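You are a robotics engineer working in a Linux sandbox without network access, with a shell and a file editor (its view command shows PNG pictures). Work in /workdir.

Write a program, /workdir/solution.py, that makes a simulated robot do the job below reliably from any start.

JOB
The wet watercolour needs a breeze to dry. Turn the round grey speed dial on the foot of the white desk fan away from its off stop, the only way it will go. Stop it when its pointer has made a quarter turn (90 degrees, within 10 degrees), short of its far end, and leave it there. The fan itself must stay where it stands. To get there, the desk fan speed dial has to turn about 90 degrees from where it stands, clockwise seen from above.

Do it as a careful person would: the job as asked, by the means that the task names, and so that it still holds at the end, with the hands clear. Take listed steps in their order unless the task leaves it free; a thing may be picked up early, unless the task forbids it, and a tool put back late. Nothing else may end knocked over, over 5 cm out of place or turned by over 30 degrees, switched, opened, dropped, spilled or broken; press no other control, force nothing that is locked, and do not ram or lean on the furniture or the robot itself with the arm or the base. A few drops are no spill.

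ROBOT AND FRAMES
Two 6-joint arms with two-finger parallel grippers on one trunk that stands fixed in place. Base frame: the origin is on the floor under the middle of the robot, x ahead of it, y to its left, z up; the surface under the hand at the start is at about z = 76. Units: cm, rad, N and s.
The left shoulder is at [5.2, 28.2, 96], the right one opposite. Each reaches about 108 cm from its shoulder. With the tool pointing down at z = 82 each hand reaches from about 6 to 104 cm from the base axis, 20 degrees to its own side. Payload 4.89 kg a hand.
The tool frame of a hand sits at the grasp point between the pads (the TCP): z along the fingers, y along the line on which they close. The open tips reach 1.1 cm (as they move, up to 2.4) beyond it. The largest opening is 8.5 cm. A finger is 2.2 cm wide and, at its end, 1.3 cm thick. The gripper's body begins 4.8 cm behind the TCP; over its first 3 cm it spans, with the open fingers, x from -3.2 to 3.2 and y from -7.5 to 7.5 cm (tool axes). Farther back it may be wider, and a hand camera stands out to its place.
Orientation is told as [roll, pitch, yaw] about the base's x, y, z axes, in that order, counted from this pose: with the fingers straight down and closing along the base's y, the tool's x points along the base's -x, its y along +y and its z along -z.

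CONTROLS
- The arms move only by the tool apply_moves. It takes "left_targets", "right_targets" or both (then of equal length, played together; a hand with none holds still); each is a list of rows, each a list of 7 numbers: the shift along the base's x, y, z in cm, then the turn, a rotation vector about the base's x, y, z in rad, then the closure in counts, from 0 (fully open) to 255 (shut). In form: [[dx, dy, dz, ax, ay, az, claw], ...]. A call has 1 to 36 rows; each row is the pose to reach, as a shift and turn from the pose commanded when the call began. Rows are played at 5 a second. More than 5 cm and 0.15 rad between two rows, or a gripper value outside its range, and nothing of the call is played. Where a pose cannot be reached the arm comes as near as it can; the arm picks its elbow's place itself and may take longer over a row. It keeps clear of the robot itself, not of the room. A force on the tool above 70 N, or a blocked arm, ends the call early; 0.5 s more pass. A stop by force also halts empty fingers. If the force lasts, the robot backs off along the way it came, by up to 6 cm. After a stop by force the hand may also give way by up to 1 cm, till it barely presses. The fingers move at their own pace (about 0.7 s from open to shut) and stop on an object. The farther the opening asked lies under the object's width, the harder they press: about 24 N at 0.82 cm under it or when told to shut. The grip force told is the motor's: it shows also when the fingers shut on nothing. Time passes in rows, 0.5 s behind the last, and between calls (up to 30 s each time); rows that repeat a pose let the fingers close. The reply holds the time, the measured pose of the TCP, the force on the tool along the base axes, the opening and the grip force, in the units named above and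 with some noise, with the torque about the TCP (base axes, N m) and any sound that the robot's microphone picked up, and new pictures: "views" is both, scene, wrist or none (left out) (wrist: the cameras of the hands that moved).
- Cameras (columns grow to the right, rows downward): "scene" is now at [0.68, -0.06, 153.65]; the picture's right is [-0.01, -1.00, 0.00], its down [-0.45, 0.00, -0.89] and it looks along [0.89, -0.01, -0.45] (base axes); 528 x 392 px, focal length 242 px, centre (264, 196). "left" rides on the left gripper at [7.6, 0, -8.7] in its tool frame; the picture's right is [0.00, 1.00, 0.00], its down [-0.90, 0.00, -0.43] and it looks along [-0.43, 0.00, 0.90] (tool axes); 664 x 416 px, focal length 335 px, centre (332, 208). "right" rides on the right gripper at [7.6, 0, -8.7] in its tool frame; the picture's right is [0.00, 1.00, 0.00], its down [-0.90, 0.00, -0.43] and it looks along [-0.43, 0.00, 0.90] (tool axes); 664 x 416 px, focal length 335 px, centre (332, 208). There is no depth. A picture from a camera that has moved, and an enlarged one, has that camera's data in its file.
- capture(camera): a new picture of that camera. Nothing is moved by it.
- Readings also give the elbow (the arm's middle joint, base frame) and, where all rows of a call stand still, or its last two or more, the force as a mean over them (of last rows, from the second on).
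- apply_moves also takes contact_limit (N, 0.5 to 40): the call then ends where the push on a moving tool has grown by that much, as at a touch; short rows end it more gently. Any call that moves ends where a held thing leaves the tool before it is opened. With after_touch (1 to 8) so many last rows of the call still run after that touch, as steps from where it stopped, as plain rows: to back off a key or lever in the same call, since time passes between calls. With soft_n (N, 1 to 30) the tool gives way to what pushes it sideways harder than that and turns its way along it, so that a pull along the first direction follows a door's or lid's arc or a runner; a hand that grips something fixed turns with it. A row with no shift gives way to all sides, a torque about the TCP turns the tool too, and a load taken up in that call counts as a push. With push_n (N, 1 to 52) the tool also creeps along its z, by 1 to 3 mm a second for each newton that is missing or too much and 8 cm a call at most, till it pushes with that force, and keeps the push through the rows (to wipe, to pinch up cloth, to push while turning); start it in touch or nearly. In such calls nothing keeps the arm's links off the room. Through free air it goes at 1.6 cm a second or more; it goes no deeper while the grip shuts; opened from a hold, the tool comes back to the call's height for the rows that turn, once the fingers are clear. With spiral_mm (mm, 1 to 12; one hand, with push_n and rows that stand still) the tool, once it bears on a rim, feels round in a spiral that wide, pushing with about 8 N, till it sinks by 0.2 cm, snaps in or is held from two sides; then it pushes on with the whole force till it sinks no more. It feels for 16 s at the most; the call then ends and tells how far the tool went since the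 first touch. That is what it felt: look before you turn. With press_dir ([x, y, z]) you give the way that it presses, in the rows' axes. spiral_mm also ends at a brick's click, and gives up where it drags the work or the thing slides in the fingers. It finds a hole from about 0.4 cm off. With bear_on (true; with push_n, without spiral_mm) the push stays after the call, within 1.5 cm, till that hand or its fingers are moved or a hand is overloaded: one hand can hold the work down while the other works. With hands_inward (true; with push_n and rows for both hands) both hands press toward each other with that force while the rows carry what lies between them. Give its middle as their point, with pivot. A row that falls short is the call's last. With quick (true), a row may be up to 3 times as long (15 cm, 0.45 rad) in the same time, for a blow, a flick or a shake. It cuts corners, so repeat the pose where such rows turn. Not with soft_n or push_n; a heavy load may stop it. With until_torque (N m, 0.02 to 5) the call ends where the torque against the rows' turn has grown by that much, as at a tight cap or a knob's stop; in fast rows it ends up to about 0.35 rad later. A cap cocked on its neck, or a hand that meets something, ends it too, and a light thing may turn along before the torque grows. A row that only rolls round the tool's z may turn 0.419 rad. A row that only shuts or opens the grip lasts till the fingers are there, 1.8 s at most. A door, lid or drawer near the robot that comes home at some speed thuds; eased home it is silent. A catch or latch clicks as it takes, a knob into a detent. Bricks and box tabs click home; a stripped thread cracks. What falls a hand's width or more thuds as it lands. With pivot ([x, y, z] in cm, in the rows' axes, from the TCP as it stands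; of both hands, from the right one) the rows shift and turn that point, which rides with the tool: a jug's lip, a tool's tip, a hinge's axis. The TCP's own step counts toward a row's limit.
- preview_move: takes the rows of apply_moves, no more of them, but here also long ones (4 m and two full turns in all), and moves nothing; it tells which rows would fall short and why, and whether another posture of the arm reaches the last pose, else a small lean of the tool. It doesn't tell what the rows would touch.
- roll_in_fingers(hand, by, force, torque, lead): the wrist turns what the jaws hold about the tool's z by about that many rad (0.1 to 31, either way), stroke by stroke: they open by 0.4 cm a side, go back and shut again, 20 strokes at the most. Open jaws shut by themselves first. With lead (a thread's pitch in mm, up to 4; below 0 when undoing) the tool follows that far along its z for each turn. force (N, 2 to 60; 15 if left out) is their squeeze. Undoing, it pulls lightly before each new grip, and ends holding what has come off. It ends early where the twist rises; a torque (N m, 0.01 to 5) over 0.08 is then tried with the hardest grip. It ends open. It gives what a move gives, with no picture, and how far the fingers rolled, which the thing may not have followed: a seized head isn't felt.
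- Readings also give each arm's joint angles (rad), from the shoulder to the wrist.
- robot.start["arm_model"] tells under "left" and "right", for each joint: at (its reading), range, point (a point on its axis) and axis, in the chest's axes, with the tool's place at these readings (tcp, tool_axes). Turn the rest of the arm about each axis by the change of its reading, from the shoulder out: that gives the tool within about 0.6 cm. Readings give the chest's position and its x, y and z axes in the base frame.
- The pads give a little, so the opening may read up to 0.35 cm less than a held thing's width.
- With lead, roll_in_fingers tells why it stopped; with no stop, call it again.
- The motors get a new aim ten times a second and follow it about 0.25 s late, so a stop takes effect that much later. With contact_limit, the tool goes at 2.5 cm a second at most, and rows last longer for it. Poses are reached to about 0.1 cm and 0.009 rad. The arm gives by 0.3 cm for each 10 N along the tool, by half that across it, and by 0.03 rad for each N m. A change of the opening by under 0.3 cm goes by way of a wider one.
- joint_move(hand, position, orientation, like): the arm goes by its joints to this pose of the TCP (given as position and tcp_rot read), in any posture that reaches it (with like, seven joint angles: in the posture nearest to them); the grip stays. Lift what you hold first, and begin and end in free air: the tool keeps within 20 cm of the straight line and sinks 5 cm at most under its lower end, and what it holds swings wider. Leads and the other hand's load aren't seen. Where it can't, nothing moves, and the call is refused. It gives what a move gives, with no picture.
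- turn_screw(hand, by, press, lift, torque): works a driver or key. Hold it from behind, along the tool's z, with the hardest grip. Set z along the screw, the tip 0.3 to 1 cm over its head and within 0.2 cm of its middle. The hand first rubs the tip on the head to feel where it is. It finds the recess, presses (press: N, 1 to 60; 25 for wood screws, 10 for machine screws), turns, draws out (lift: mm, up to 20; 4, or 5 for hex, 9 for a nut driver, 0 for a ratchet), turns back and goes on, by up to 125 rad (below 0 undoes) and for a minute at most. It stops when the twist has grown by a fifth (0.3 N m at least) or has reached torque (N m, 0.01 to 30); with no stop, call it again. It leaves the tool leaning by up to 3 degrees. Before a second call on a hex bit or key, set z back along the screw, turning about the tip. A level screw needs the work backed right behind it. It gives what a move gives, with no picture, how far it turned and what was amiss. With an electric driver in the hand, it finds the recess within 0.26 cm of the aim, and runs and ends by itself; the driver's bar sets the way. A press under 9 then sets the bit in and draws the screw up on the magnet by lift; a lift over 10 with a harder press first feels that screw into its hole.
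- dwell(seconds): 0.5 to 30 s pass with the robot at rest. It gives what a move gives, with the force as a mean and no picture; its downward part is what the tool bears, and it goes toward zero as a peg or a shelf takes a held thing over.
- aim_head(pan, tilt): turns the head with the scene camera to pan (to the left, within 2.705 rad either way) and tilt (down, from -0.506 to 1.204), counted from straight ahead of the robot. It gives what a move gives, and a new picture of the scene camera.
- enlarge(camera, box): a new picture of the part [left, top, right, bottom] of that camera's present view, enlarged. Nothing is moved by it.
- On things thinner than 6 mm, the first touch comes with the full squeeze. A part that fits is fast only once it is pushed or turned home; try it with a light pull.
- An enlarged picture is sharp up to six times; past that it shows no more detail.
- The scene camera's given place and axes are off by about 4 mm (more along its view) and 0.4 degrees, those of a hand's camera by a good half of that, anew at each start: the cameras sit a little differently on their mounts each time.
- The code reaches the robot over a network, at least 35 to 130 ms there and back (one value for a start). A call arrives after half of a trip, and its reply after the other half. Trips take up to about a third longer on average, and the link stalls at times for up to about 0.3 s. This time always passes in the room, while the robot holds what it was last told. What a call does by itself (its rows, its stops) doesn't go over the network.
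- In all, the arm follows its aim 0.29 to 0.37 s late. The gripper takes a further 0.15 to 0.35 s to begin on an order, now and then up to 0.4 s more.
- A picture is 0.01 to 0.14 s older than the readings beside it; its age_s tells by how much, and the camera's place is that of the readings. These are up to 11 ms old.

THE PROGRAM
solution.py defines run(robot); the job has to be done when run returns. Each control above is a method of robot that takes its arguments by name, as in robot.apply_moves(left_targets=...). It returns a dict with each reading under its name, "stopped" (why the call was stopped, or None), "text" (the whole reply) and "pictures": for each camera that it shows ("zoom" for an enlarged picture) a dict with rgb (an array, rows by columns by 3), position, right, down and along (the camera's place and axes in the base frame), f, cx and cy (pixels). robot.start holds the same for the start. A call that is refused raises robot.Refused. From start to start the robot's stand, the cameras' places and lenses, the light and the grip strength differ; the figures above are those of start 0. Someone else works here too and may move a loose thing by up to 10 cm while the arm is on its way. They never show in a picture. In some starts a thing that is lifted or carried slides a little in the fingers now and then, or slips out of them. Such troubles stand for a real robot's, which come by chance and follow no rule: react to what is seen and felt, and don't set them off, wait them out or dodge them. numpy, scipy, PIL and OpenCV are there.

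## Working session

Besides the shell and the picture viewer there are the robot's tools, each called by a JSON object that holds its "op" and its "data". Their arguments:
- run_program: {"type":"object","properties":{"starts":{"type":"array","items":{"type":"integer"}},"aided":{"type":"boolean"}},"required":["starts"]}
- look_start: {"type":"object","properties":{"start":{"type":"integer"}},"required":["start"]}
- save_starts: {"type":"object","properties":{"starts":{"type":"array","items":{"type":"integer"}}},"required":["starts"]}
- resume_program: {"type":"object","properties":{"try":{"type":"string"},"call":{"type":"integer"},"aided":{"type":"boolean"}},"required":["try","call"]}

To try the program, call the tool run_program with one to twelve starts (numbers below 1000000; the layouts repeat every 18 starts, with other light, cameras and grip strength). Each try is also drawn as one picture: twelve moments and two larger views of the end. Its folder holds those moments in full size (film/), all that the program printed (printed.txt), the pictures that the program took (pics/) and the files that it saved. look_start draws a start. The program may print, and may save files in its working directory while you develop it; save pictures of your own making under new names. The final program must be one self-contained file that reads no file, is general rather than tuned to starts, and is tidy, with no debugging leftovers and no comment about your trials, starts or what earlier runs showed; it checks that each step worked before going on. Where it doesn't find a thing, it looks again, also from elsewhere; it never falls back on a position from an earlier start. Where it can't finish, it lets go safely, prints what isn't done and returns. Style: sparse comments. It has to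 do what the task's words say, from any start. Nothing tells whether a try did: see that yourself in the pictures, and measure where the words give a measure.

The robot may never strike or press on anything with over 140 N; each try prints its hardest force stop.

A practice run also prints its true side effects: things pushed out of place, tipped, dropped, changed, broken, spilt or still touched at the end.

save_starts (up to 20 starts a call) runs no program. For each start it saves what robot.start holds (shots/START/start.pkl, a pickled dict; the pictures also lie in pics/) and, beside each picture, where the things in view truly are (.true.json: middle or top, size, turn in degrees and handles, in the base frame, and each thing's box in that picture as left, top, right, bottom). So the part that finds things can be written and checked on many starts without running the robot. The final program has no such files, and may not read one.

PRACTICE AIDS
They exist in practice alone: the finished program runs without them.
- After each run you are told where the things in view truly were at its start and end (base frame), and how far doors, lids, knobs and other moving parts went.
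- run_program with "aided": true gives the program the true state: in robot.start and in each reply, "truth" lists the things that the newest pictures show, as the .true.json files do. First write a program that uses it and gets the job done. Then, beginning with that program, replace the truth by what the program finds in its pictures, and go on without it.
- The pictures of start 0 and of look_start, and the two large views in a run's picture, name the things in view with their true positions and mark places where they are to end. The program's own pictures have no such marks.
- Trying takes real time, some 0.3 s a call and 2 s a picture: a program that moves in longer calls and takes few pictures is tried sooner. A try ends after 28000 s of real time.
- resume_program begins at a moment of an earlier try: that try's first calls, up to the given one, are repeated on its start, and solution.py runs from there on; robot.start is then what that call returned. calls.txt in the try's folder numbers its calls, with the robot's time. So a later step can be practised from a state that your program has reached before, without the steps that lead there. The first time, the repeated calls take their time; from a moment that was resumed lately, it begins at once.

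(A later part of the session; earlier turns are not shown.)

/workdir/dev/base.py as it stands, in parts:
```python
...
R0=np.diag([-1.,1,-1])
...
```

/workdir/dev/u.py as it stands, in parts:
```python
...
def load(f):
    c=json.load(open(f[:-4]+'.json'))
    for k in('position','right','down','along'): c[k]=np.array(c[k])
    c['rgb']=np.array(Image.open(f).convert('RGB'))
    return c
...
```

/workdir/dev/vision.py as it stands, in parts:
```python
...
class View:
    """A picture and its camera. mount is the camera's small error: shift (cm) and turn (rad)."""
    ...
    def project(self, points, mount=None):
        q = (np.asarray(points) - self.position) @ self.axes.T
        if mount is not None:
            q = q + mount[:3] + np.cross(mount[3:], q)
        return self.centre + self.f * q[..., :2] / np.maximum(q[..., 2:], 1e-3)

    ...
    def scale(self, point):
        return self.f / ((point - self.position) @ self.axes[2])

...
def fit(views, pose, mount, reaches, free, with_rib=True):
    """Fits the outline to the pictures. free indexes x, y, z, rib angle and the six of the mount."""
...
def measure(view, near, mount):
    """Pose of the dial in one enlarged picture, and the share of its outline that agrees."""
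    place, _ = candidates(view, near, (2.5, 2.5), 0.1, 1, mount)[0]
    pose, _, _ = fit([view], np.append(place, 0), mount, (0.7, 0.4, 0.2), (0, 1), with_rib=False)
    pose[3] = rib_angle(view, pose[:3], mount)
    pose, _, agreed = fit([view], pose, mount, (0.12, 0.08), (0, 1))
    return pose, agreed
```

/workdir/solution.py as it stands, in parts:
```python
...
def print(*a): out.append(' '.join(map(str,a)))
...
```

```bash
cd /workdir; cat > dev/t4.py <<'E'
import sys,pickle,time,glob;sys.path.insert(0,'dev')
from vision import *
from PIL import Image
np.set_printoptions(precision=2,suppress=True,linewidth=220)
Z=np.zeros(6)
FREE=(0,1,2,4,5,6,7,8,9)
T=[]
for f in sorted(glob.glob('runs/00[89]_start*/log.pkl')):
    log=pickle.load(open(f,'rb'))
    vs=[View(l['zoom']) for l in log]
    d=np.array(log[1]['truth']['pivot'])
    pose,ag=measure(vs[3],d+[.5,.5,0],Z)
    p,m,a=fit(vs[:5],pose,Z,(.6,.4,.2,.1,.08),FREE)
    v=vs[5];M=log[5]['M']
    # tcp from camera pose: nominal mount
    v0=pickle.load(open('shots/%s/start.pkl'%f.split('start')[1].split('/')[0],'rb'))
    c0=v0['pictures']['left'];R0=np.diag([-1.,1,-1])
    off=R0.T@(c0['position']-np.array(v0['left_position']));A=np.array([c0[k] for k in('right','down','along')])@R0
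    Mt=v.axes.T@A;tcp=v.position-Mt@off
    def pad(s): return tcp+Mt@[0.3,s*2.33,2.0]
    px=v.project(np.array([pad(-1),pad(1)]),m)
    row=int(px[0,1]);prof=np.gradient(v.light[row-2:row+3].mean(0))
    l=int(px[0,0]);r=int(px[1,0])
    el=l-25+np.argmax(prof[l-25:l+25])+.5;er=r-25+np.argmin(prof[r-25:r+25])+.5
    sc=v.scale(pad(1))
    print(f[5:16],'off',off,'pads seen-pred cm',np.array([el-px[0,0],er-px[1,0]])/sc,'est-truth lateral',(p[:3]-d)@Mt[:,1],m)
    im=v.rgb.astype(np.uint8).copy()
    for s in(-1,1):
        for q in v.project(np.array([tcp+Mt@[x,s*2.33,z] for x in(-1.1,1.1) for z in(2.1,0)]),m): cv2.circle(im,(int(q[0]),int(q[1])),2,(255,0,0),-1)
    T.append(im)
Image.fromarray(np.vstack([np.hstack(T[i*2:i*2+2]) for i in range(3)])).save('dev/a.png')
E
python3 dev/t4.py
```

```text
008_start12 off [ 7.52 -0.13 -8.72] pads seen-pred cm [-0.08 -0.17] est-truth lateral -0.15552949635260124 [-0.08 -0.13  0.1   0.   -0.   -0.  ]
009_start10 off [ 7.52  0.14 -8.71] pads seen-pred cm [0.14 0.06] est-truth lateral 0.04058685471122692 [ 0.07  0.04 -0.03 -0.    0.   -0.  ]
009_start11 off [ 7.56  0.08 -8.7 ] pads seen-pred cm [0.15 0.07] est-truth lateral 0.1030586004219693 [-0.04 -0.12 -0.09  0.    0.    0.  ]
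009_start4/ off [ 7.55  0.15 -8.74] pads seen-pred cm [0.18 0.09] est-truth lateral 0.10531419265637977 [-0.11 -0.16  0.08 -0.   -0.   -0.  ]
009_start6/ off [ 7.76  0.02 -8.7 ] pads seen-pred cm [-0.   -0.16] est-truth lateral -0.011499030318252635 [ 0.08 -0.25 -0.14  0.   -0.01  0.  ]
009_start9/ off [ 7.55 -0.11 -8.72] pads seen-pred cm [-0.07 -0.13] est-truth lateral -0.11265233240359154 [ 0.22  0.16 -0.12  0.    0.   -0.  ]
```

View /workdir/dev/a.png

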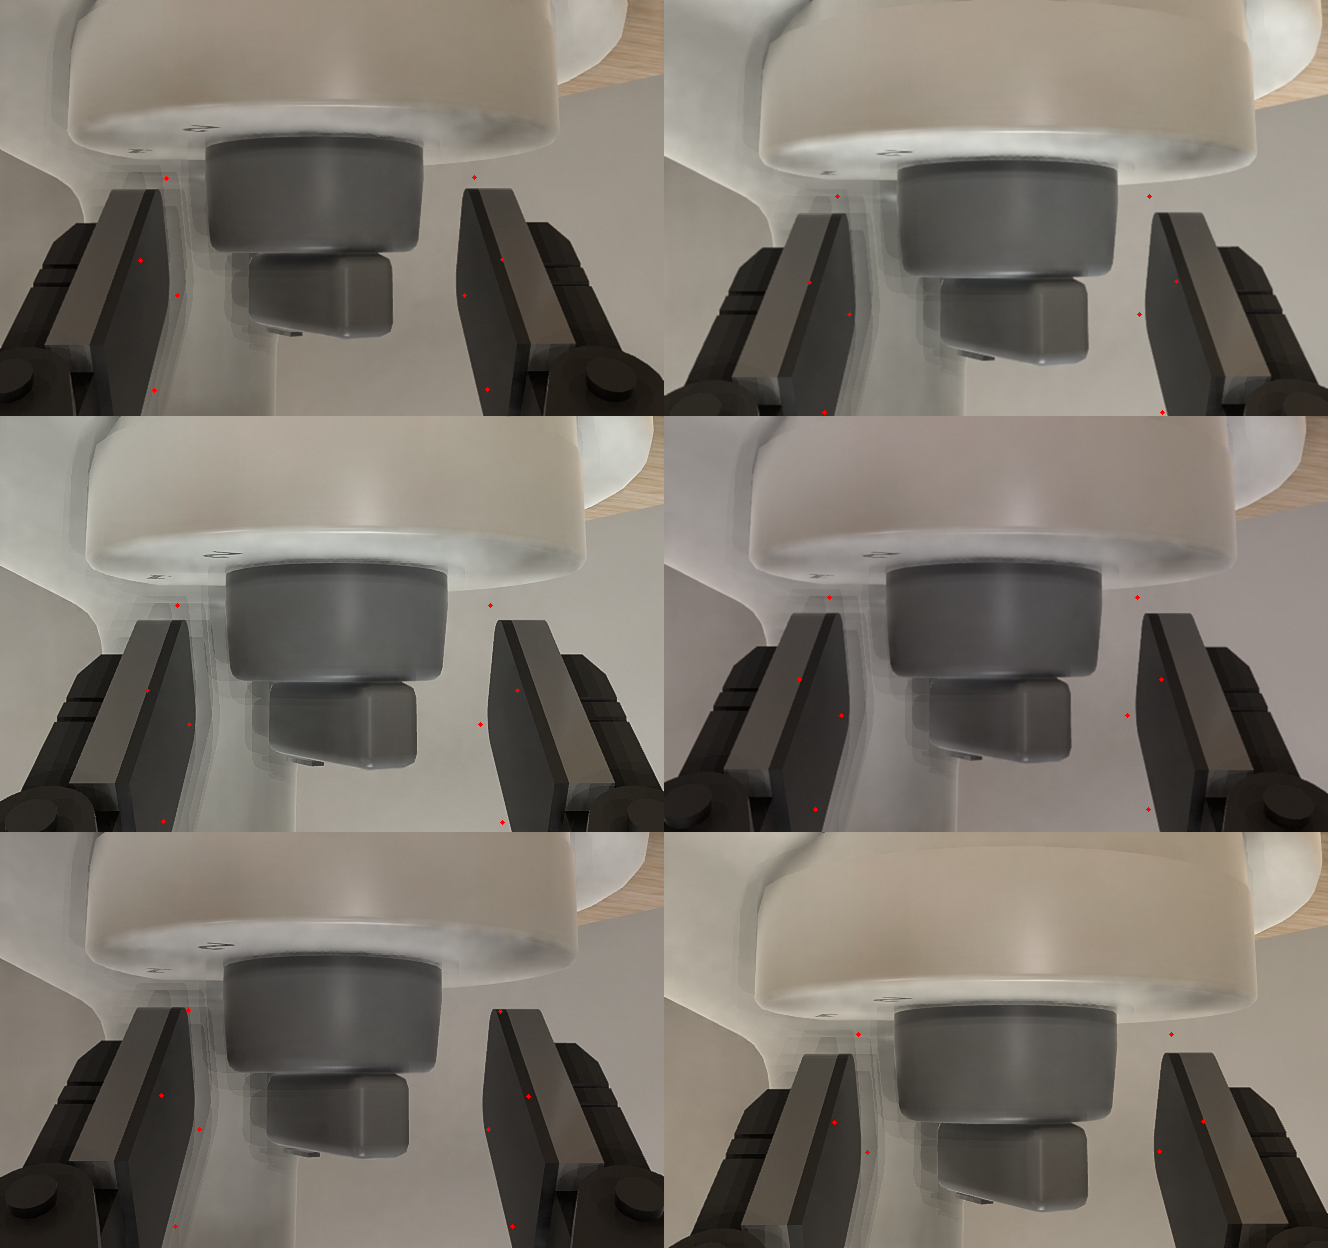

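```bash
cd /workdir; ls; ls dev; cat dev/vision.py; cat dev/base.py; cat solution.py | tail -80
```

```text
dev
pics
runs
shots
solution.py
start0
a.png
b.png
base.py
cal.py
mounts.pkl
t1.py
t2.py
t3.py
t4.py
u.py
vision.py
import cv2
import numpy as np
from scipy.ndimage import gaussian_filter1d, map_coordinates, maximum_filter
from scipy.optimize import least_squares
from scipy.spatial.transform import Rotation

# Lengths in cm, angles in degrees. The dial's frame is the middle of its base.
DESK_Z = 76.0
DIAL_OVER_DESK = 3.6
BODY_PROFILE = ((1.59, 0.0), (1.5, 1.26), (1.45, 1.4), (1.34, 1.46))  # radius, height
RIB_HALF, RIB_MIDDLE, RIB_ROUND = np.array([1.48, 0.42, 0.54]), 2.0, 0.12
RIB_SPAN = (1.5, 2.5)
HUB = np.array([1.0, 0.0, 17.6])
MARK_ANGLES = (60.0, 120.0)


def yaw(degrees):
    return Rotation.from_euler("z", degrees, degrees=True).as_matrix()


def ring(radius, height, degrees):
    a = np.radians(np.asarray(degrees, float))
    return np.stack([radius * np.cos(a), radius * np.sin(a), np.full_like(a, height)], -1)


def wrap(degrees, period=360.0):
    return (degrees + period / 2) % period - period / 2


def rib_points():
    corners = np.array([[x, y, z] for x in (-1, 1) for y in (-1, 1) for z in (-1, 1)])
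    ball = np.vstack([ring(np.cos(e), np.sin(e), range(0, 360, 30)) for e in np.radians(range(-90, 91, 30))])
    points = (corners * (RIB_HALF - RIB_ROUND))[:, None] + RIB_ROUND * ball
    return points.reshape(-1, 3) + [0, 0, RIB_MIDDLE]


BODY = np.vstack([ring(r, z, range(0, 360, 6)) for r, z in BODY_PROFILE])
RIB = rib_points()


class View:
    """A picture and its camera. mount is the camera's small error: shift (cm) and turn (rad)."""

    def __init__(self, picture):
        self.rgb = np.asarray(picture["rgb"], np.float32)
        self.position = np.asarray(picture["position"], float)
        self.axes = np.array([picture[k] for k in ("right", "down", "along")], float)
        self.f = picture["f"]
        self.centre = np.array([picture["cx"], picture["cy"]], float)
        self.size = np.array(self.rgb.shape[1::-1])
        logs = np.log(cv2.GaussianBlur(self.rgb, (0, 0), 0.7) + 8)
        self.light = logs.mean(2)
        self.warmth = logs[..., 0] - logs[..., 2]

    def project(self, points, mount=None):
        q = (np.asarray(points) - self.position) @ self.axes.T
        if mount is not None:
            q = q + mount[:3] + np.cross(mount[3:], q)
        return self.centre + self.f * q[..., :2] / np.maximum(q[..., 2:], 1e-3)

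    def sample(self, layer, pixels):
        where = [pixels[..., 1] - 0.5, pixels[..., 0] - 0.5]
        return map_coordinates(layer, where, order=1, cval=np.nan)

    def scale(self, point):
        return self.f / ((point - self.position) @ self.axes[2])

    def bearing(self, point):
        d = point - self.position
        return np.degrees(np.arctan2(d[1], d[0]))


def dial_likeness(view, places, mount=None):
    """Scores places for a grey knob on an evenly white boss and foot."""
    turn = yaw(view.bearing(places.mean(0))).T

    def look(points):
        pixels = view.project(places[:, None] + points @ turn, mount)
        return view.sample(view.light, pixels), view.sample(view.warmth, pixels)

    knob, knob_tint = look(np.vstack([ring(0.9, 0.7, range(0, 360, 60)), [[0, 0, 0.7]]]))
    boss, boss_tint = look(ring(2.6, 0, range(90, 271, 30)))
    foot, foot_tint = look(ring(5.2, -1.8, [65, 85, 275, 295]))
    dark = knob.mean(1)
    contrast = np.minimum(np.sort(boss, 1)[:, :3].mean(1), foot.mean(1) + 0.2) - dark
    tint = np.hstack([knob_tint, boss_tint, foot_tint]).std(1)
    uneven = knob.std(1) + boss.std(1) + foot.std(1)
    score = np.minimum(contrast, 1.6 - contrast) - 2 * tint - 0.5 * uneven
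    return np.nan_to_num(score, nan=-9)


def vane_share(view, place):
    """Share of blue in the ring round the hub, where the vanes would show."""
    disc = np.vstack([ring(r, 0, range(0, 360, 10)) for r in (5, 6, 7)])[:, [2, 0, 1]]
    tint = view.sample(view.warmth, view.project(place + HUB + disc))
    hub = view.sample(view.warmth, view.project(place + HUB + 0.25 * disc - [4, 0, 0]))
    return float(np.mean(tint < np.median(hub) - 0.15))


def candidates(view, middle, half, step, count, mount=None):
    xs, ys = (np.arange(-h, h + step, step) for h in half)
    grid = np.stack(np.meshgrid(xs, ys, [0.0], indexing="ij"), -1)[:, :, 0] + middle
    score = dial_likeness(view, grid.reshape(-1, 3), mount).reshape(grid.shape[:2])
    peak = score == maximum_filter(score, int(4 / step) | 1)
    order = np.argsort(-score[peak])[:count]
    return list(zip(grid[peak][order], score[peak][order]))


def placed(points, pose):
    return points @ yaw(pose[3]).T + pose[:3]


def outline(view, pose, mount, with_rib=True):
    """Model points on the dial's outline in this view, and their outward normals."""
    parts = []
    for points in (BODY, RIB):
        pixels = view.project(placed(points, pose), mount).astype(np.float32)
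        hull = cv2.convexHull(pixels, returnPoints=False)[:, 0]
        parts.append((points[hull], pixels[hull]))
    scale = view.scale(pose[:3])
    model, normals = [], []
    for (points, pixels), (_, other) in zip(parts, parts[::-1] if with_rib else parts[1:]):
        sides = np.roll(pixels, -1, 0) - pixels
        lengths = np.linalg.norm(sides, axis=1) + 1e-9
        ends = np.cumsum(lengths)
        along = np.arange(0, ends[-1], 0.1 * scale)
        i = np.searchsorted(ends, along, side="right")
        t = (1 - (ends[i] - along) / lengths[i])[:, None]
        point = points[i] * (1 - t) + points[(i + 1) % len(points)] * t
        pixel = pixels[i] + sides[i] * t
        normal = sides[i][:, ::-1] * [1, -1] / lengths[i, None]
        normal *= np.sign(((pixel - pixels.mean(0)) * normal).sum(1))[:, None]
        if with_rib:
            keep = [cv2.pointPolygonTest(other, tuple(map(float, p)), True) < -0.08 * scale for p in pixel]
        else:
            keep = point[:, 2] < 1.0
        model.append(point[keep])
        normals.append(normal[keep])
    return np.vstack(model), np.vstack(normals)


def find_edges(view, pixels, normals, reach, blur):
    """The strongest dark-to-light step along each normal: its place and its height."""
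    steps = np.arange(-int(reach) - 3, int(reach) + 4)
    profile = view.sample(view.light, pixels[:, None] + steps[:, None] * normals[:, None])
    slope = np.nan_to_num(gaussian_filter1d(profile, blur, axis=1, order=1, mode="nearest"))
    weighted = slope * (1 - 0.5 * (steps / steps[-1]) ** 2)
    k = weighted[:, 1:-1].argmax(1) + 1
    a, b, c = (slope[np.arange(len(k)), k + j] for j in (-1, 0, 1))
    offset = steps[k] + np.clip(0.5 * (c - a) / np.maximum(2 * b - a - c, 1e-6), -1, 1)
    return pixels + offset[:, None] * normals, b * blur * 2.5


def fit(views, pose, mount, reaches, free, with_rib=True):
    """Fits the outline to the pictures. free indexes x, y, z, rib angle and the six of the mount."""
    state = np.concatenate([pose, mount])
    prior = np.concatenate([pose, np.zeros(6)])
    spread = np.array([9, 9, 1, 90, 0.2, 0.2, 0.3, 0.004, 0.004, 0.004])
    free = list(free)
    for reach in reaches:
        matches = []
        for view in views:
            model, normals = outline(view, state[:4], state[4:], with_rib)
            scale = view.scale(state[:3])
            pixels = view.project(placed(model, state[:4]), state[4:])
            edges, height = find_edges(view, pixels, normals, reach * scale, max(1.0, 0.02 * scale))
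            matches.append((view, model, normals / scale, edges, np.clip(height / 0.15, 0, 1)))

        def misses(s):
            return np.concatenate([((v.project(placed(m, s[:4]), s[4:]) - e) * n).sum(1) for v, m, n, e, _ in matches])

        def residuals(values):
            s = state.copy()
            s[free] = values
            soft = reach / 5
            robust = np.arcsinh(misses(s) / soft) * soft
            return np.concatenate([robust * strength / 0.05, ((s - prior) / spread)[free]])

        strength = np.concatenate([m[4] for m in matches])
        state[free] = least_squares(residuals, state[free], x_scale=spread[free], max_nfev=12).x
    agreed = np.mean((np.abs(misses(state)) < 0.05) & (strength > 0.4))
    return state[:4], state[4:], agreed


def rib_angle(view, place, mount):
    """Direction (modulo 180) in which the rib's long edges run straightest."""
    u, w, z = np.meshgrid(np.arange(-1.2, 1.21, 0.05), np.arange(-0.66, 0.67, 0.015), RIB_SPAN, indexing="ij")
    strip = np.stack([u, w, z], -1)

    def straightness(angle):
        light = view.sample(view.light, view.project(place + strip @ yaw(angle).T, mount))
        slope = np.nan_to_num(gaussian_filter1d(light, 1.0, axis=1, order=1, mode="nearest"))
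        return (np.tanh(slope / 0.03).mean(0) ** 2).sum()

    best = max(np.arange(-90.0, 90.0, 1.5), key=straightness)
    return max(best + np.arange(-2, 2.01, 0.1), key=straightness)


def fan_heading(view, place, mount):
    """Direction of the off position, from the two figures printed round the dial; None if unseen."""
    step = 0.5
    angles = view.bearing(place) + np.arange(35, 325, step)
    polar = np.stack([view.sample(view.light, view.project(place + ring(r, 0, angles), mount))
                      for r in np.arange(2.2, 2.9, 0.03)])
    polar = np.nan_to_num(polar, nan=0).astype(np.float32)
    paper = cv2.morphologyEx(polar, cv2.MORPH_CLOSE, np.ones((1, int(22 / step) | 1), np.uint8))
    ink = np.maximum(paper - polar - 0.12, 0).mean(0)
    blobs = gaussian_filter1d(ink, 4 / step)
    gap = int((MARK_ANGLES[1] - MARK_ANGLES[0]) / step)
    pairs = np.minimum(blobs[:-gap], blobs[gap:])
    k = int(pairs.argmax())
    if pairs[k] < 0.01:
        return None
    found = [np.average(angles, weights=ink * (np.abs(angles - angles[j]) < 12)) for j in (k, k + gap)]
    return wrap(np.mean(found) + np.mean(MARK_ANGLES))


def measure(view, near, mount):
    """Pose of the dial in one enlarged picture, and the share of its outline that agrees."""
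    place, _ = candidates(view, near, (2.5, 2.5), 0.1, 1, mount)[0]
    pose, _, _ = fit([view], np.append(place, 0), mount, (0.7, 0.4, 0.2), (0, 1), with_rib=False)
    pose[3] = rib_angle(view, pose[:3], mount)
    pose, _, agreed = fit([view], pose, mount, (0.12, 0.08), (0, 1))
    return pose, agreed
import numpy as np, pickle
from scipy.spatial.transform import Rotation as R
np.set_printoptions(precision=2,suppress=True)
R0=np.diag([-1.,1,-1])
def rot(r,h): return R.from_euler('xyz',r[h+'_tcp_rot']).as_matrix()@R0
def tool(az,el,roll=0):
    return (R.from_euler('z',az)*R.from_euler('y',-(np.pi/2-el))).as_matrix()@R0@R.from_euler('z',roll).as_matrix()
class Arm:
    def __init__(s,robot,h):
        s.robot=robot;s.h=h;r=robot.start;s.p=np.array(r[h+'_position']);s.M=rot(r,h);s.claw=0
    def play(s,poses,claw=None,tag='',**k):
        if claw is not None: s.claw=claw
        rows=[[*(p-s.p),*R.from_matrix(M@s.M.T).as_rotvec(),s.claw] for p,M in poses]
        r=s.robot.apply_moves(**{s.h+'_targets':rows},**k)
        h=s.h
        s.p,s.M=poses[-1]
        e=np.array(r[h+'_position'])-s.p;w=R.from_matrix(rot(r,h)@s.M.T).as_rotvec()
        print(tag,r['t'],'err',e,np.degrees(w),'F',r[h+'_ft_force'],'T',r[h+'_wrist_torque'],'w',r[h+'_gripper_width'],r[h+'_grasp_force'],r['stopped'],[l for l in r['text'].split('\n') if 'sound' in l or 'heard' in l], [ (t['name'][-4:],t['centre'],t.get('now')) for t in r.get('truth',[]) if 'fan' in t['name']])
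        if r['stopped']: s.p=np.array(r[h+'_position']);s.M=rot(r,h)
        return r
    def go(s,p,M,claw=None,step=3.5,hold=1,**k):
        p=np.array(p,float);d=p-s.p;w=R.from_matrix(M@s.M.T).as_rotvec()
        n=int(max(np.linalg.norm(d)/step,np.linalg.norm(w)/.12))+1
        poses=[(s.p+d*i/n,R.from_rotvec(w*i/n).as_matrix()@s.M) for i in range(1,n+1)]
        return s.play(poses+[poses[-1]]*hold,claw,**k)
def zoom(robot,p,cam,d,half):
    v=d-p['position'];u=p['cx']+p['f']*v@p['right']/(v@p['along']);w=p['cy']+p['f']*v@p['down']/(v@p['along'])
    return robot.enlarge(camera=cam,box=[int(u-half*1.6),int(w-half),int(u+half*1.6),int(w+half)])
R0=np.diag([-1.,1,-1])
def rot(r,h): return R.from_euler('xyz',r[h+'_tcp_rot']).as_matrix()@R0
def tool(az,el,roll=0):
    return (R.from_euler('z',az)*R.from_euler('y',-(np.pi/2-el))).as_matrix()@R0@R.from_euler('z',roll).as_matrix()
class Arm:
    def __init__(s,robot,h):
        s.robot=robot;s.h=h;r=robot.start;s.p=np.array(r[h+'_position']);s.M=rot(r,h);s.claw=0
    def play(s,poses,claw=None,tag='',**k):
        if claw is not None: s.claw=claw
        rows=[[*(p-s.p),*R.from_matrix(M@s.M.T).as_rotvec(),s.claw] for p,M in poses]
        r=s.robot.apply_moves(**{s.h+'_targets':rows},**k)
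        h=s.h
        s.p,s.M=poses[-1]
        e=np.array(r[h+'_position'])-s.p;w=R.from_matrix(rot(r,h)@s.M.T).as_rotvec()
        print(tag,r['t'],'err',e,np.degrees(w),'F',r[h+'_ft_force'],'T',r[h+'_wrist_torque'],'w',r[h+'_gripper_width'],r[h+'_grasp_force'],r['stopped'],[l for l in r['text'].split('\n') if 'sound' in l or 'heard' in l], [ (t['name'][-4:],t['centre'],t.get('now')) for t in r.get('truth',[]) if 'fan' in t['name']])
        if r['stopped']: s.p=np.array(r[h+'_position']);s.M=rot(r,h)
        return r
    def go(s,p,M,claw=None,step=3.5,hold=1,**k):
        p=np.array(p,float);d=p-s.p;w=R.from_matrix(M@s.M.T).as_rotvec()
        n=int(max(np.linalg.norm(d)/step,np.linalg.norm(w)/.12))+1
        poses=[(s.p+d*i/n,R.from_rotvec(w*i/n).as_matrix()@s.M) for i in range(1,n+1)]
        return s.play(poses+[poses[-1]]*hold,claw,**k)
def zoom(robot,p,cam,d,half):
    v=d-p['position'];u=p['cx']+p['f']*v@p['right']/(v@p['along']);w=p['cy']+p['f']*v@p['down']/(v@p['along'])
    return robot.enlarge(camera=cam,box=[int(u-half*1.6),int(w-half),int(u+half*1.6),int(w+half)])
import builtins
out=[]
def print(*a): out.append(' '.join(map(str,a)))
def run(robot):
    log=[]
    def dial(r):
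        T=[t for t in r['truth'] if 'dial' in t['name']]
        return T[0] if T else None
    def snap(cam,tag,mag):
        robot.dwell(seconds=0.7)
        r=robot.capture(camera=cam)
        p=r['pictures'][cam]
        t=dial(r)
        v=d+[0,0,0.8]-p['position'];u=p['cx']+p['f']*v@p['right']/(v@p['along']);w=p['cy']+p['f']*v@p['down']/(v@p['along'])
        H,W=p['rgb'].shape[:2];a,b=W/mag/2,H/mag/2
        u=np.clip(u,a,W-a);w=np.clip(w,b,H-b)
        z=robot.enlarge(camera=cam,box=[int(u-a),int(w-b),int(u+a),int(w+b)])['pictures']['zoom']
        log.append(dict(tag=tag,full=p,zoom=z,truth=t,M=L.M,p=L.p))
    L=Arm(robot,'left')
    r=robot.aim_head(pan=0,tilt=0.65)
    d=np.array(dial(r)['pivot'])
    el=np.radians(35)
    def pose(az,back=0):
        az=np.radians(az)
        M=tool(az,el);f=np.array([np.cos(az),np.sin(az),0])
        return d+f*(-0.75)+[0,0,2.62]-M[:,2]*back,M
    def view(az,e,back,up,roll=0):
        az=np.radians(az);M=tool(az,np.radians(e));f=np.array([np.cos(az),np.sin(az),0])
        cam=d-f*back+[0,0,up];ax=(d-cam)/np.linalg.norm(d-cam)
        M=R.from_rotvec(ax*np.radians(roll)).as_matrix()@M
        return cam-M@[7.6,0,-8.7],M
    def exact(p,M,**k):
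        L.p=np.array(last['left_position']);L.M=rot(last,'left')
        return L.go(p,M,**k)
    L.go(*view(0,65,29,25),claw=115);snap('left','far',5)
    L.go(*view(-20,58,24,19,45));snap('left','n1',5)
    L.go(*view(20,58,24,19,-45));snap('left','n2',5)
    L.go(*view(0,55,22,18));snap('left','n0',5)
    last=L.go(*pose(28,7));snap('left','pre',4)
    last=exact(*pose(28),step=1,contact_limit=3,tag='in')
    last=exact(*pose(28),tag='fix1');last=exact(*pose(28),tag='fix2')
    snap('left','in',2.5)
    pickle.dump(log,open('log.pkl','wb'))
    if PROBE:
      for az in (28,-28):
        last=exact(*pose(az,7));last=exact(*pose(az),step=1)
        p,M=pose(az);f=np.array([np.cos(np.radians(az)),np.sin(np.radians(az)),0])
        for n,v in (('down',[0,0,-1.2]),('up',[0,0,3]),('fwd',f*1.6)):
            last=exact(p+v,M,step=.1,contact_limit=2.5,tag='probe')
            builtins.print(az,n,np.array(last['left_position'])-p,last['stopped'],dial(robot.capture(camera='left'))['centre'])
            last=exact(p,M,step=1)
        last=exact(*pose(az,7))
    else: exact(*pose(28,8))
    open('out.txt','w').write('\n'.join(out))
PROBE=False
```

```bash
cd /workdir; cat dev/u.py; cat dev/t4.py; cat dev/t3.py; ls runs; python -c "
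import pickle
s=pickle.load(open('shots/0/start.pkl','rb'))
print(s.keys())
print(s['text'] if 'text' in s else '')
print({k:(v if k!='rgb' else v.shape) for k,v in s['pictures']['left'].items()})
"; cat shots/0/pics/*scene*.true.json
```

```text
import json,numpy as np
from PIL import Image
def load(f):
    c=json.load(open(f[:-4]+'.json'))
    for k in('position','right','down','along'): c[k]=np.array(c[k])
    c['rgb']=np.array(Image.open(f).convert('RGB'))
    return c
def ray(c,u,v): return c['along']+c['right']*(u-c['cx'])/c['f']+c['down']*(v-c['cy'])/c['f']
def hit(c,u,v,ax,val):
    d=ray(c,u,v);return c['position']+d*(val-c['position'][ax])/d[ax]
def proj(c,P):
    v=np.asarray(P,float)-c['position'];z=v@c['along']
    return np.stack([c['cx']+c['f']*(v@c['right'])/z,c['cy']+c['f']*(v@c['down'])/z],-1)
import sys,pickle,time,glob;sys.path.insert(0,'dev')
from vision import *
from PIL import Image
np.set_printoptions(precision=2,suppress=True,linewidth=220)
Z=np.zeros(6)
FREE=(0,1,2,4,5,6,7,8,9)
T=[]
for f in sorted(glob.glob('runs/00[89]_start*/log.pkl')):
    log=pickle.load(open(f,'rb'))
    vs=[View(l['zoom']) for l in log]
    d=np.array(log[1]['truth']['pivot'])
    pose,ag=measure(vs[3],d+[.5,.5,0],Z)
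    p,m,a=fit(vs[:5],pose,Z,(.6,.4,.2,.1,.08),FREE)
    v=vs[5];M=log[5]['M']
    # tcp from camera pose: nominal mount
    v0=pickle.load(open('shots/%s/start.pkl'%f.split('start')[1].split('/')[0],'rb'))
    c0=v0['pictures']['left'];R0=np.diag([-1.,1,-1])
    off=R0.T@(c0['position']-np.array(v0['left_position']));A=np.array([c0[k] for k in('right','down','along')])@R0
    Mt=v.axes.T@A;tcp=v.position-Mt@off
    def pad(s): return tcp+Mt@[0.3,s*2.33,2.0]
    px=v.project(np.array([pad(-1),pad(1)]),m)
    row=int(px[0,1]);prof=np.gradient(v.light[row-2:row+3].mean(0))
    l=int(px[0,0]);r=int(px[1,0])
    el=l-25+np.argmax(prof[l-25:l+25])+.5;er=r-25+np.argmin(prof[r-25:r+25])+.5
    sc=v.scale(pad(1))
    print(f[5:16],'off',off,'pads seen-pred cm',np.array([el-px[0,0],er-px[1,0]])/sc,'est-truth lateral',(p[:3]-d)@Mt[:,1],m)
    im=v.rgb.astype(np.uint8).copy()
    for s in(-1,1):
        for q in v.project(np.array([tcp+Mt@[x,s*2.33,z] for x in(-1.1,1.1) for z in(2.1,0)]),m): cv2.circle(im,(int(q[0]),int(q[1])),2,(255,0,0),-1)
    T.append(im)
Image.fromarray(np.vstack([np.hstack(T[i*2:i*2+2]) for i in range(3)])).save('dev/a.png')
import sys,pickle,time,glob;sys.path.insert(0,'dev')
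from vision import *
np.set_printoptions(precision=2,suppress=True,linewidth=220)
Z=np.zeros(6)
FREE=(0,1,2,4,5,6,7,8,9)
E={}
for f in sorted(glob.glob('runs/00[89]_start*/log.pkl')):
    log=pickle.load(open(f,'rb'))
    vs=[View(l['zoom']) for l in log]
    d=np.array(log[1]['truth']['pivot'])
    pose,ag=measure(vs[3],d+[.5,.5,0],Z)
    o=[]
    for idx in ((0,1,2),(0,1,2,3),(0,1,2,3,4),(0,1,2,3,4,5)):
        p,m,a=fit([vs[i] for i in idx],pose,Z,(.6,.4,.2,.1,.08),FREE)
        E.setdefault(idx,[]).append(p[:3]-d)
        o.append('%s %.2f'%(p[:3]-d,a))
    print(f[5:16],' '.join(o),m[:3])
for k,v in E.items(): print(k,np.mean(v,0),np.std(v,0))
002_start1
003_start0
004_start0
005_start0
006_start0
007_start1
007_start10
007_start11
007_start12
007_start2
007_start3
007_start4
007_start5
007_start6
007_start7
007_start8
007_start9
008_start12
009_start10
009_start11
009_start4
009_start6
009_start9
dict_keys(['stopped', 'text', 't', 'left_position', 'left_tcp_rot', 'left_ft_force', 'left_wrist_torque', 'left_gripper_width', 'left_grasp_force', 'left_joint angles', 'left_elbow', 'right_position', 'right_tcp_rot', 'right_ft_force', 'right_wrist_torque', 'right_gripper_width', 'right_grasp_force', 'right_joint angles', 'right_elbow', 'chest position', 'chest axes', 'head pan, tilt', 'pictures', 'arm_model'])
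t: 0.0
left_position: [64.32, 25.14, 107.52]
left_tcp_rot: [0.0, 0.0, 0.0]
left_ft_force: [0.0, 0.1, -0.1]
left_wrist_torque: [0.01, 0.03, -0.02]
left_gripper_width: 8.53
left_grasp_force: 0.1
left_joint angles: [0.059, 0.248, 0.0, 1.464, 1.712, 1.571, 0.058]
left_elbow: [16.19, 40.67, 137.14]
right_position: [62.32, -21.62, 105.87]
right_tcp_rot: [0.0, 0.0, 0.0]
right_ft_force: [0.1, -0.6, -0.6]
right_wrist_torque: [-0.03, 0.06, -0.02]
right_gripper_width: 8.51
right_grasp_force: 0.1
right_joint angles: [0.122, 0.234, 0.0, 1.524, 1.758, 1.571, 0.122]
right_elbow: [15.89, -40.07, 137.66]
chest position: [-0.03, -0.01, 96.02]
chest axes: [[1.0, -0.0002, 0.0], [0.0002, 1.0, 0.0], [0.0, 0.0, 1.0]]
head pan, tilt: [-0.007, 0.464]
{'position': array([ 56.68,  25.02, 116.24]), 'right': array([-1.2e-03,  1.0e+00, -9.0e-04]), 'down': array([0.9025, 0.0015, 0.4307]), 'along': array([ 4.307e-01, -2.000e-04, -9.025e-01]), 'f': 334.8, 'cx': 332.0, 'cy': 208.0, 'age_s': 0.026, 'rgb': (416, 664, 3)}
{"time_s": 0.0, "things": [{"name": "desk fan speed dial", "centre": [86.8, 0.0, 80.7], "handles": [[86.8, 0.0, 80.6]], "moves": "turns", "axis": [0.0, 0.0, -1.0], "pivot": [86.8, 0.0, 79.6], "now": 0.0, "shut_open": [0.0, 120.0], "box": [260, 250, 267, 259]}, {"name": "blue brush pen", "centre": [63.0, -22.1, 76.6], "size": [1.1, 1.1, 13.1], "yaw": -94.0, "tilt": 89, "foot_top_z": [75.8, 77.3], "box": [320, 298, 328, 322]}, {"name": "green brush pen", "centre": [63.6, -19.3, 76.6], "size": [1.1, 1.1, 13.1], "yaw": -91.0, "tilt": 89, "foot_top_z": [75.8, 77.3], "box": [312, 297, 320, 321]}, {"name": "black brush pen", "centre": [63.6, -25.1, 76.6], "size": [1.1, 1.1, 13.1], "yaw": -94.0, "tilt": 89, "foot_top_z": [75.8, 77.3], "box": [328, 297, 336, 321]}, {"name": "blue pen cap", "centre":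 [68.1, -22.2, 76.7], "size": [1.5, 1.3, 4.6], "yaw": -94.0, "tilt": 89, "foot_top_z": [75.8, 77.6], "box": [318, 289, 323, 299]}, {"name": "yellow brush pen", "centre": [63.0, -16.1, 76.6], "size": [1.1, 1.1, 13.1], "yaw": -92.0, "tilt": 89, "foot_top_z": [75.8, 77.3], "box": [304, 298, 311, 322]}, {"name": "green pen cap", "centre": [68.7, -19.2, 76.7], "size": [1.5, 1.3, 4.6], "yaw": -91.0, "tilt": 89, "foot_top_z": [75.8, 77.6], "box": [310, 287, 315, 297]}, {"name": "black pen cap", "centre": [68.7, -25.3, 76.7], "size": [1.5, 1.3, 4.6], "yaw": -94.0, "tilt": 89, "foot_top_z": [75.8, 77.6], "box": [325, 287, 331, 299]}, {"name": "yellow pen cap", "centre": [68.1, -16.1, 76.7], "size": [1.5, 1.3, 4.6], "yaw": -92.0, "tilt": 89, "foot_top_z": [75.8, 77.6], "box": [302, 289, 307, 299]}, {"name": "desk fan vanes", "centre": [88.3, 0.0, 97.2], "moves": "turns", "axis": [1.0, 0.0, 0.0], "pivot": [91.0, 0.0, 97.2], "now": 0.0, "shut_open": [0.0, 180.0], "box": [245, 206, 283, 237]}, {"name": "eraser", "centre": [72.5, 11.0, 76.6], "size": [6.2, 2.2, 1.2], "yaw": -20.0, "tilt": 0, "foot_top_z": [76.0, 77.2], "box": [231, 279, 242, 293]}, {"name": "stained paper towel", "centre": [66.3, -40.2, 76.4], "corners": [[76.2, -44.2, 76.3], [68.1, -31.9, 76.4], [55.9, -37.1, 76.3], [71.1, -47.3, 76.5]], "top_z": 77.5, "box": [345, 283, 381, 323]}, {"name": "watercolour block", "centre": [61.5, -1.5, 76.5], "size": [18.0, 13.0, 1.0], "yaw": -93.0, "tilt": 0, "foot_top_z": [76.0, 77.0], "box": [241, 294, 293, 328]}, {"name": "set square", "centre": [81.2, -39.3, 78.5], "size": [10.8, 18.6, 0.2], "yaw": -87.0, "tilt": 0, "foot_top_z": [78.3, 78.6], "box": [334, 253, 375, 284]}, {"name": "supply box lid", "centre": [83.4, -30.5, 78.1], "handles": [[75.7, -30.5, 78.0]], "moves": "turns",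 "axis": [0.0, 1.0, 0.0], "pivot": [90.9, -30.5, 77.7], "now": -0.0, "shut_open": [0.0, 125.0], "box": [305, 253, 361, 278]}, {"name": "graphite pencil", "centre": [71.2, -2.0, 76.4], "size": [0.8, 0.8, 17.5], "yaw": -178.0, "tilt": 90, "foot_top_z": [75.9, 76.8], "box": [247, 287, 289, 291]}]}
```

View /workdir/start0/pics/000_scene.png

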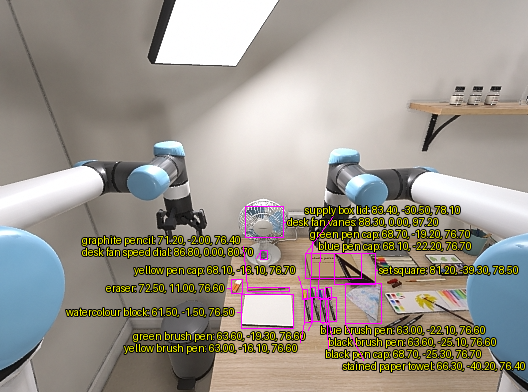

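```bash
cd /workdir; cat > dev/t5.py <<'E'
import sys,pickle,time,glob;sys.path.insert(0,'dev')
from vision import *
from scipy.spatial.transform import Rotation as R
np.set_printoptions(precision=2,suppress=True,linewidth=220)
Z=np.zeros(6)
FREE=(0,1,2,4,5,6,7,8,9)
R0=np.diag([-1.,1,-1])
for s in range(18):
    v0=pickle.load(open('shots/%d/start.pkl'%s,'rb'))
    o=[]
    for h in('left','right'):
        c0=v0['pictures'][h]
        M=R.from_euler('xyz',v0[h+'_tcp_rot']).as_matrix()@R0
        o.append(M.T@(c0['position']-np.array(v0[h+'_position']))-[7.6,0,-8.7])
    print(s,*o)
for f in sorted(glob.glob('runs/00[89]_start*/log.pkl')):
    log=pickle.load(open(f,'rb'))
    vs=[View(l['zoom']) for l in log]
    d=np.array(log[1]['truth']['pivot'])
    pose,ag=measure(vs[3],d+[.5,.5,0],Z)
    p,m,a=fit(vs[:5],pose,Z,(.6,.4,.2,.1,.08),FREE)
    print(f,p[:3]-d,m)
    for l in log:
        print('   ',l['tag'],l['M'].T@(l['full']['position']-l['p'])-[7.6,0,-8.7],(l['full']['position']-l['p'])-l['M']@[7.6,0,-8.7])
E
python dev/t5.py
```

```text
0 [ 0.04 -0.12 -0.02] [-0.12  0.01  0.07]
1 [ 0.1  -0.04 -0.04] [-0.08 -0.07  0.07]
2 [-0.01 -0.14 -0.03] [-0.11  0.06  0.06]
3 [-0.19  0.07 -0.05] [0.05 0.03 0.09]
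4 [-0.05  0.15 -0.04] [ 0.03 -0.04  0.05]
5 [ 0.07 -0.06 -0.  ] [-0.1  -0.02  0.05]
6 [ 0.16  0.02 -0.  ] [-0.07 -0.08  0.05]
7 [ 0.    0.1  -0.02] [-0.01 -0.04  0.04]
8 [ 0.11  0.09 -0.02] [-0.04 -0.1   0.03]
9 [-0.05 -0.11 -0.02] [-0.07  0.06  0.08]
10 [-0.08  0.14 -0.01] [0.04 0.   0.05]
11 [-0.04  0.08 -0.  ] [ 0.01 -0.01  0.03]
12 [-0.08 -0.13 -0.02] [-0.1   0.04  0.06]
13 [-0.07  0.11 -0.02] [ 0.04 -0.01  0.04]
14 [ 0.08 -0.04 -0.01] [-0.09 -0.03  0.03]
15 [ 0.01 -0.15 -0.01] [-0.11  0.05  0.08]
16 [ 0.05  0.04 -0.02] [-0.03 -0.07  0.08]
17 [-0.12  0.08 -0.03] [0.08 0.02 0.07]
runs/008_start12/log.pkl [ 0.03 -0.16  0.13] [-0.08 -0.13  0.1   0.   -0.   -0.  ]
    far [-0.25  0.01 -0.15] [0.16 0.01 0.24]
    n1 [-0.17 -0.03 -0.04] [ 0.02 -0.16  0.07]
    n2 [ 0.09 -0.1  -0.01] [ 0.02 -0.13  0.04]
    n0 [-0.03 -0.28 -0.01] [ 0.02 -0.28  0.03]
    pre [-0.16 -0.05 -0.29] [-0.1  -0.11  0.3 ]
    in [-0.07 -0.2   0.02] [ 0.14 -0.16  0.05]
runs/009_start10/log.pkl [0.09 0.09 0.17] [ 0.07  0.04 -0.03 -0.    0.   -0.  ]
    far [0.1  0.26 0.15] [-0.03  0.26 -0.18]
    n1 [0.03 0.06 0.04] [ 0.05  0.06 -0.01]
    n2 [-0.13 -0.04  0.01] [0.08 0.09 0.05]
    n0 [-0.21  0.11  0.01] [0.18 0.11 0.11]
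    pre [-0.25  0.05  0.21] [0.26 0.2  0.08]
    in [-0.19 -0.03  0.1 ] [0.18 0.06 0.1 ]
runs/009_start11/log.pkl [-0.06  0.08  0.19] [-0.04 -0.12 -0.09  0.    0.    0.  ]
    far [ 0.03  0.03 -0.05] [-0.05  0.03  0.03]
    n1 [ 0.11  0.19 -0.01] [0.07 0.19 0.08]
    n2 [-0.16 -0.01 -0.04] [0.04 0.13 0.09]
    n0 [0.02 0.1  0.05] [ 0.01  0.1  -0.05]
    pre [-0.24  0.22 -0.03] [-0.    0.25  0.21]
    in [-0.17  0.03  0.  ] [0.07 0.07 0.14]
runs/009_start4/log.pkl [0.03 0.14 0.18] [-0.11 -0.16  0.08 -0.   -0.   -0.  ]
    far [-0.01  0.09 -0.15] [-0.05  0.09  0.14]
    n1 [0.05 0.12 0.03] [0.07 0.1  0.03]
    n2 [-0.22 -0.05 -0.09] [0.06 0.17 0.17]
    n0 [ 0.02  0.1  -0.06] [-0.05  0.1   0.04]
    pre [-0.13  0.19 -0.1 ] [-0.09  0.17  0.16]
    in [-0.11  0.08  0.05] [0.05 0.11 0.07]
runs/009_start6/log.pkl [-0.06 -0.04  0.05] [ 0.08 -0.25 -0.14  0.   -0.01  0.  ]
    far [ 0.18 -0.02 -0.05] [-0.18 -0.02 -0.03]
    n1 [ 0.09 -0.   -0.09] [-0.1   0.07  0.04]
    n2 [-0.    0.05 -0.11] [-0.1   0.03  0.06]
    n0 [ 0.13  0.03 -0.1 ] [-0.16  0.03  0.01]
    pre [ 0.03  0.14 -0.03] [-0.1   0.11 -0.01]
    in [ 0.07  0.25 -0.06] [-0.2   0.18 -0.02]
runs/009_start9/log.pkl [-0.01 -0.13  0.24] [ 0.22  0.16 -0.12  0.    0.   -0.  ]
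    far [-0.06 -0.12 -0.06] [ 0.03 -0.12  0.08]
    n1 [-0.1  -0.03 -0.14] [-0.07 -0.11  0.12]
    n2 [ 0.05 -0.02 -0.13] [-0.09 -0.05  0.1 ]
    n0 [-0.06 -0.1  -0.08] [ 0.  -0.1  0.1]
    pre [ 0.    0.01 -0.18] [-0.13 -0.06  0.1 ]
    in [-0.02 -0.09 -0.04] [ 0.02 -0.09  0.04]
```

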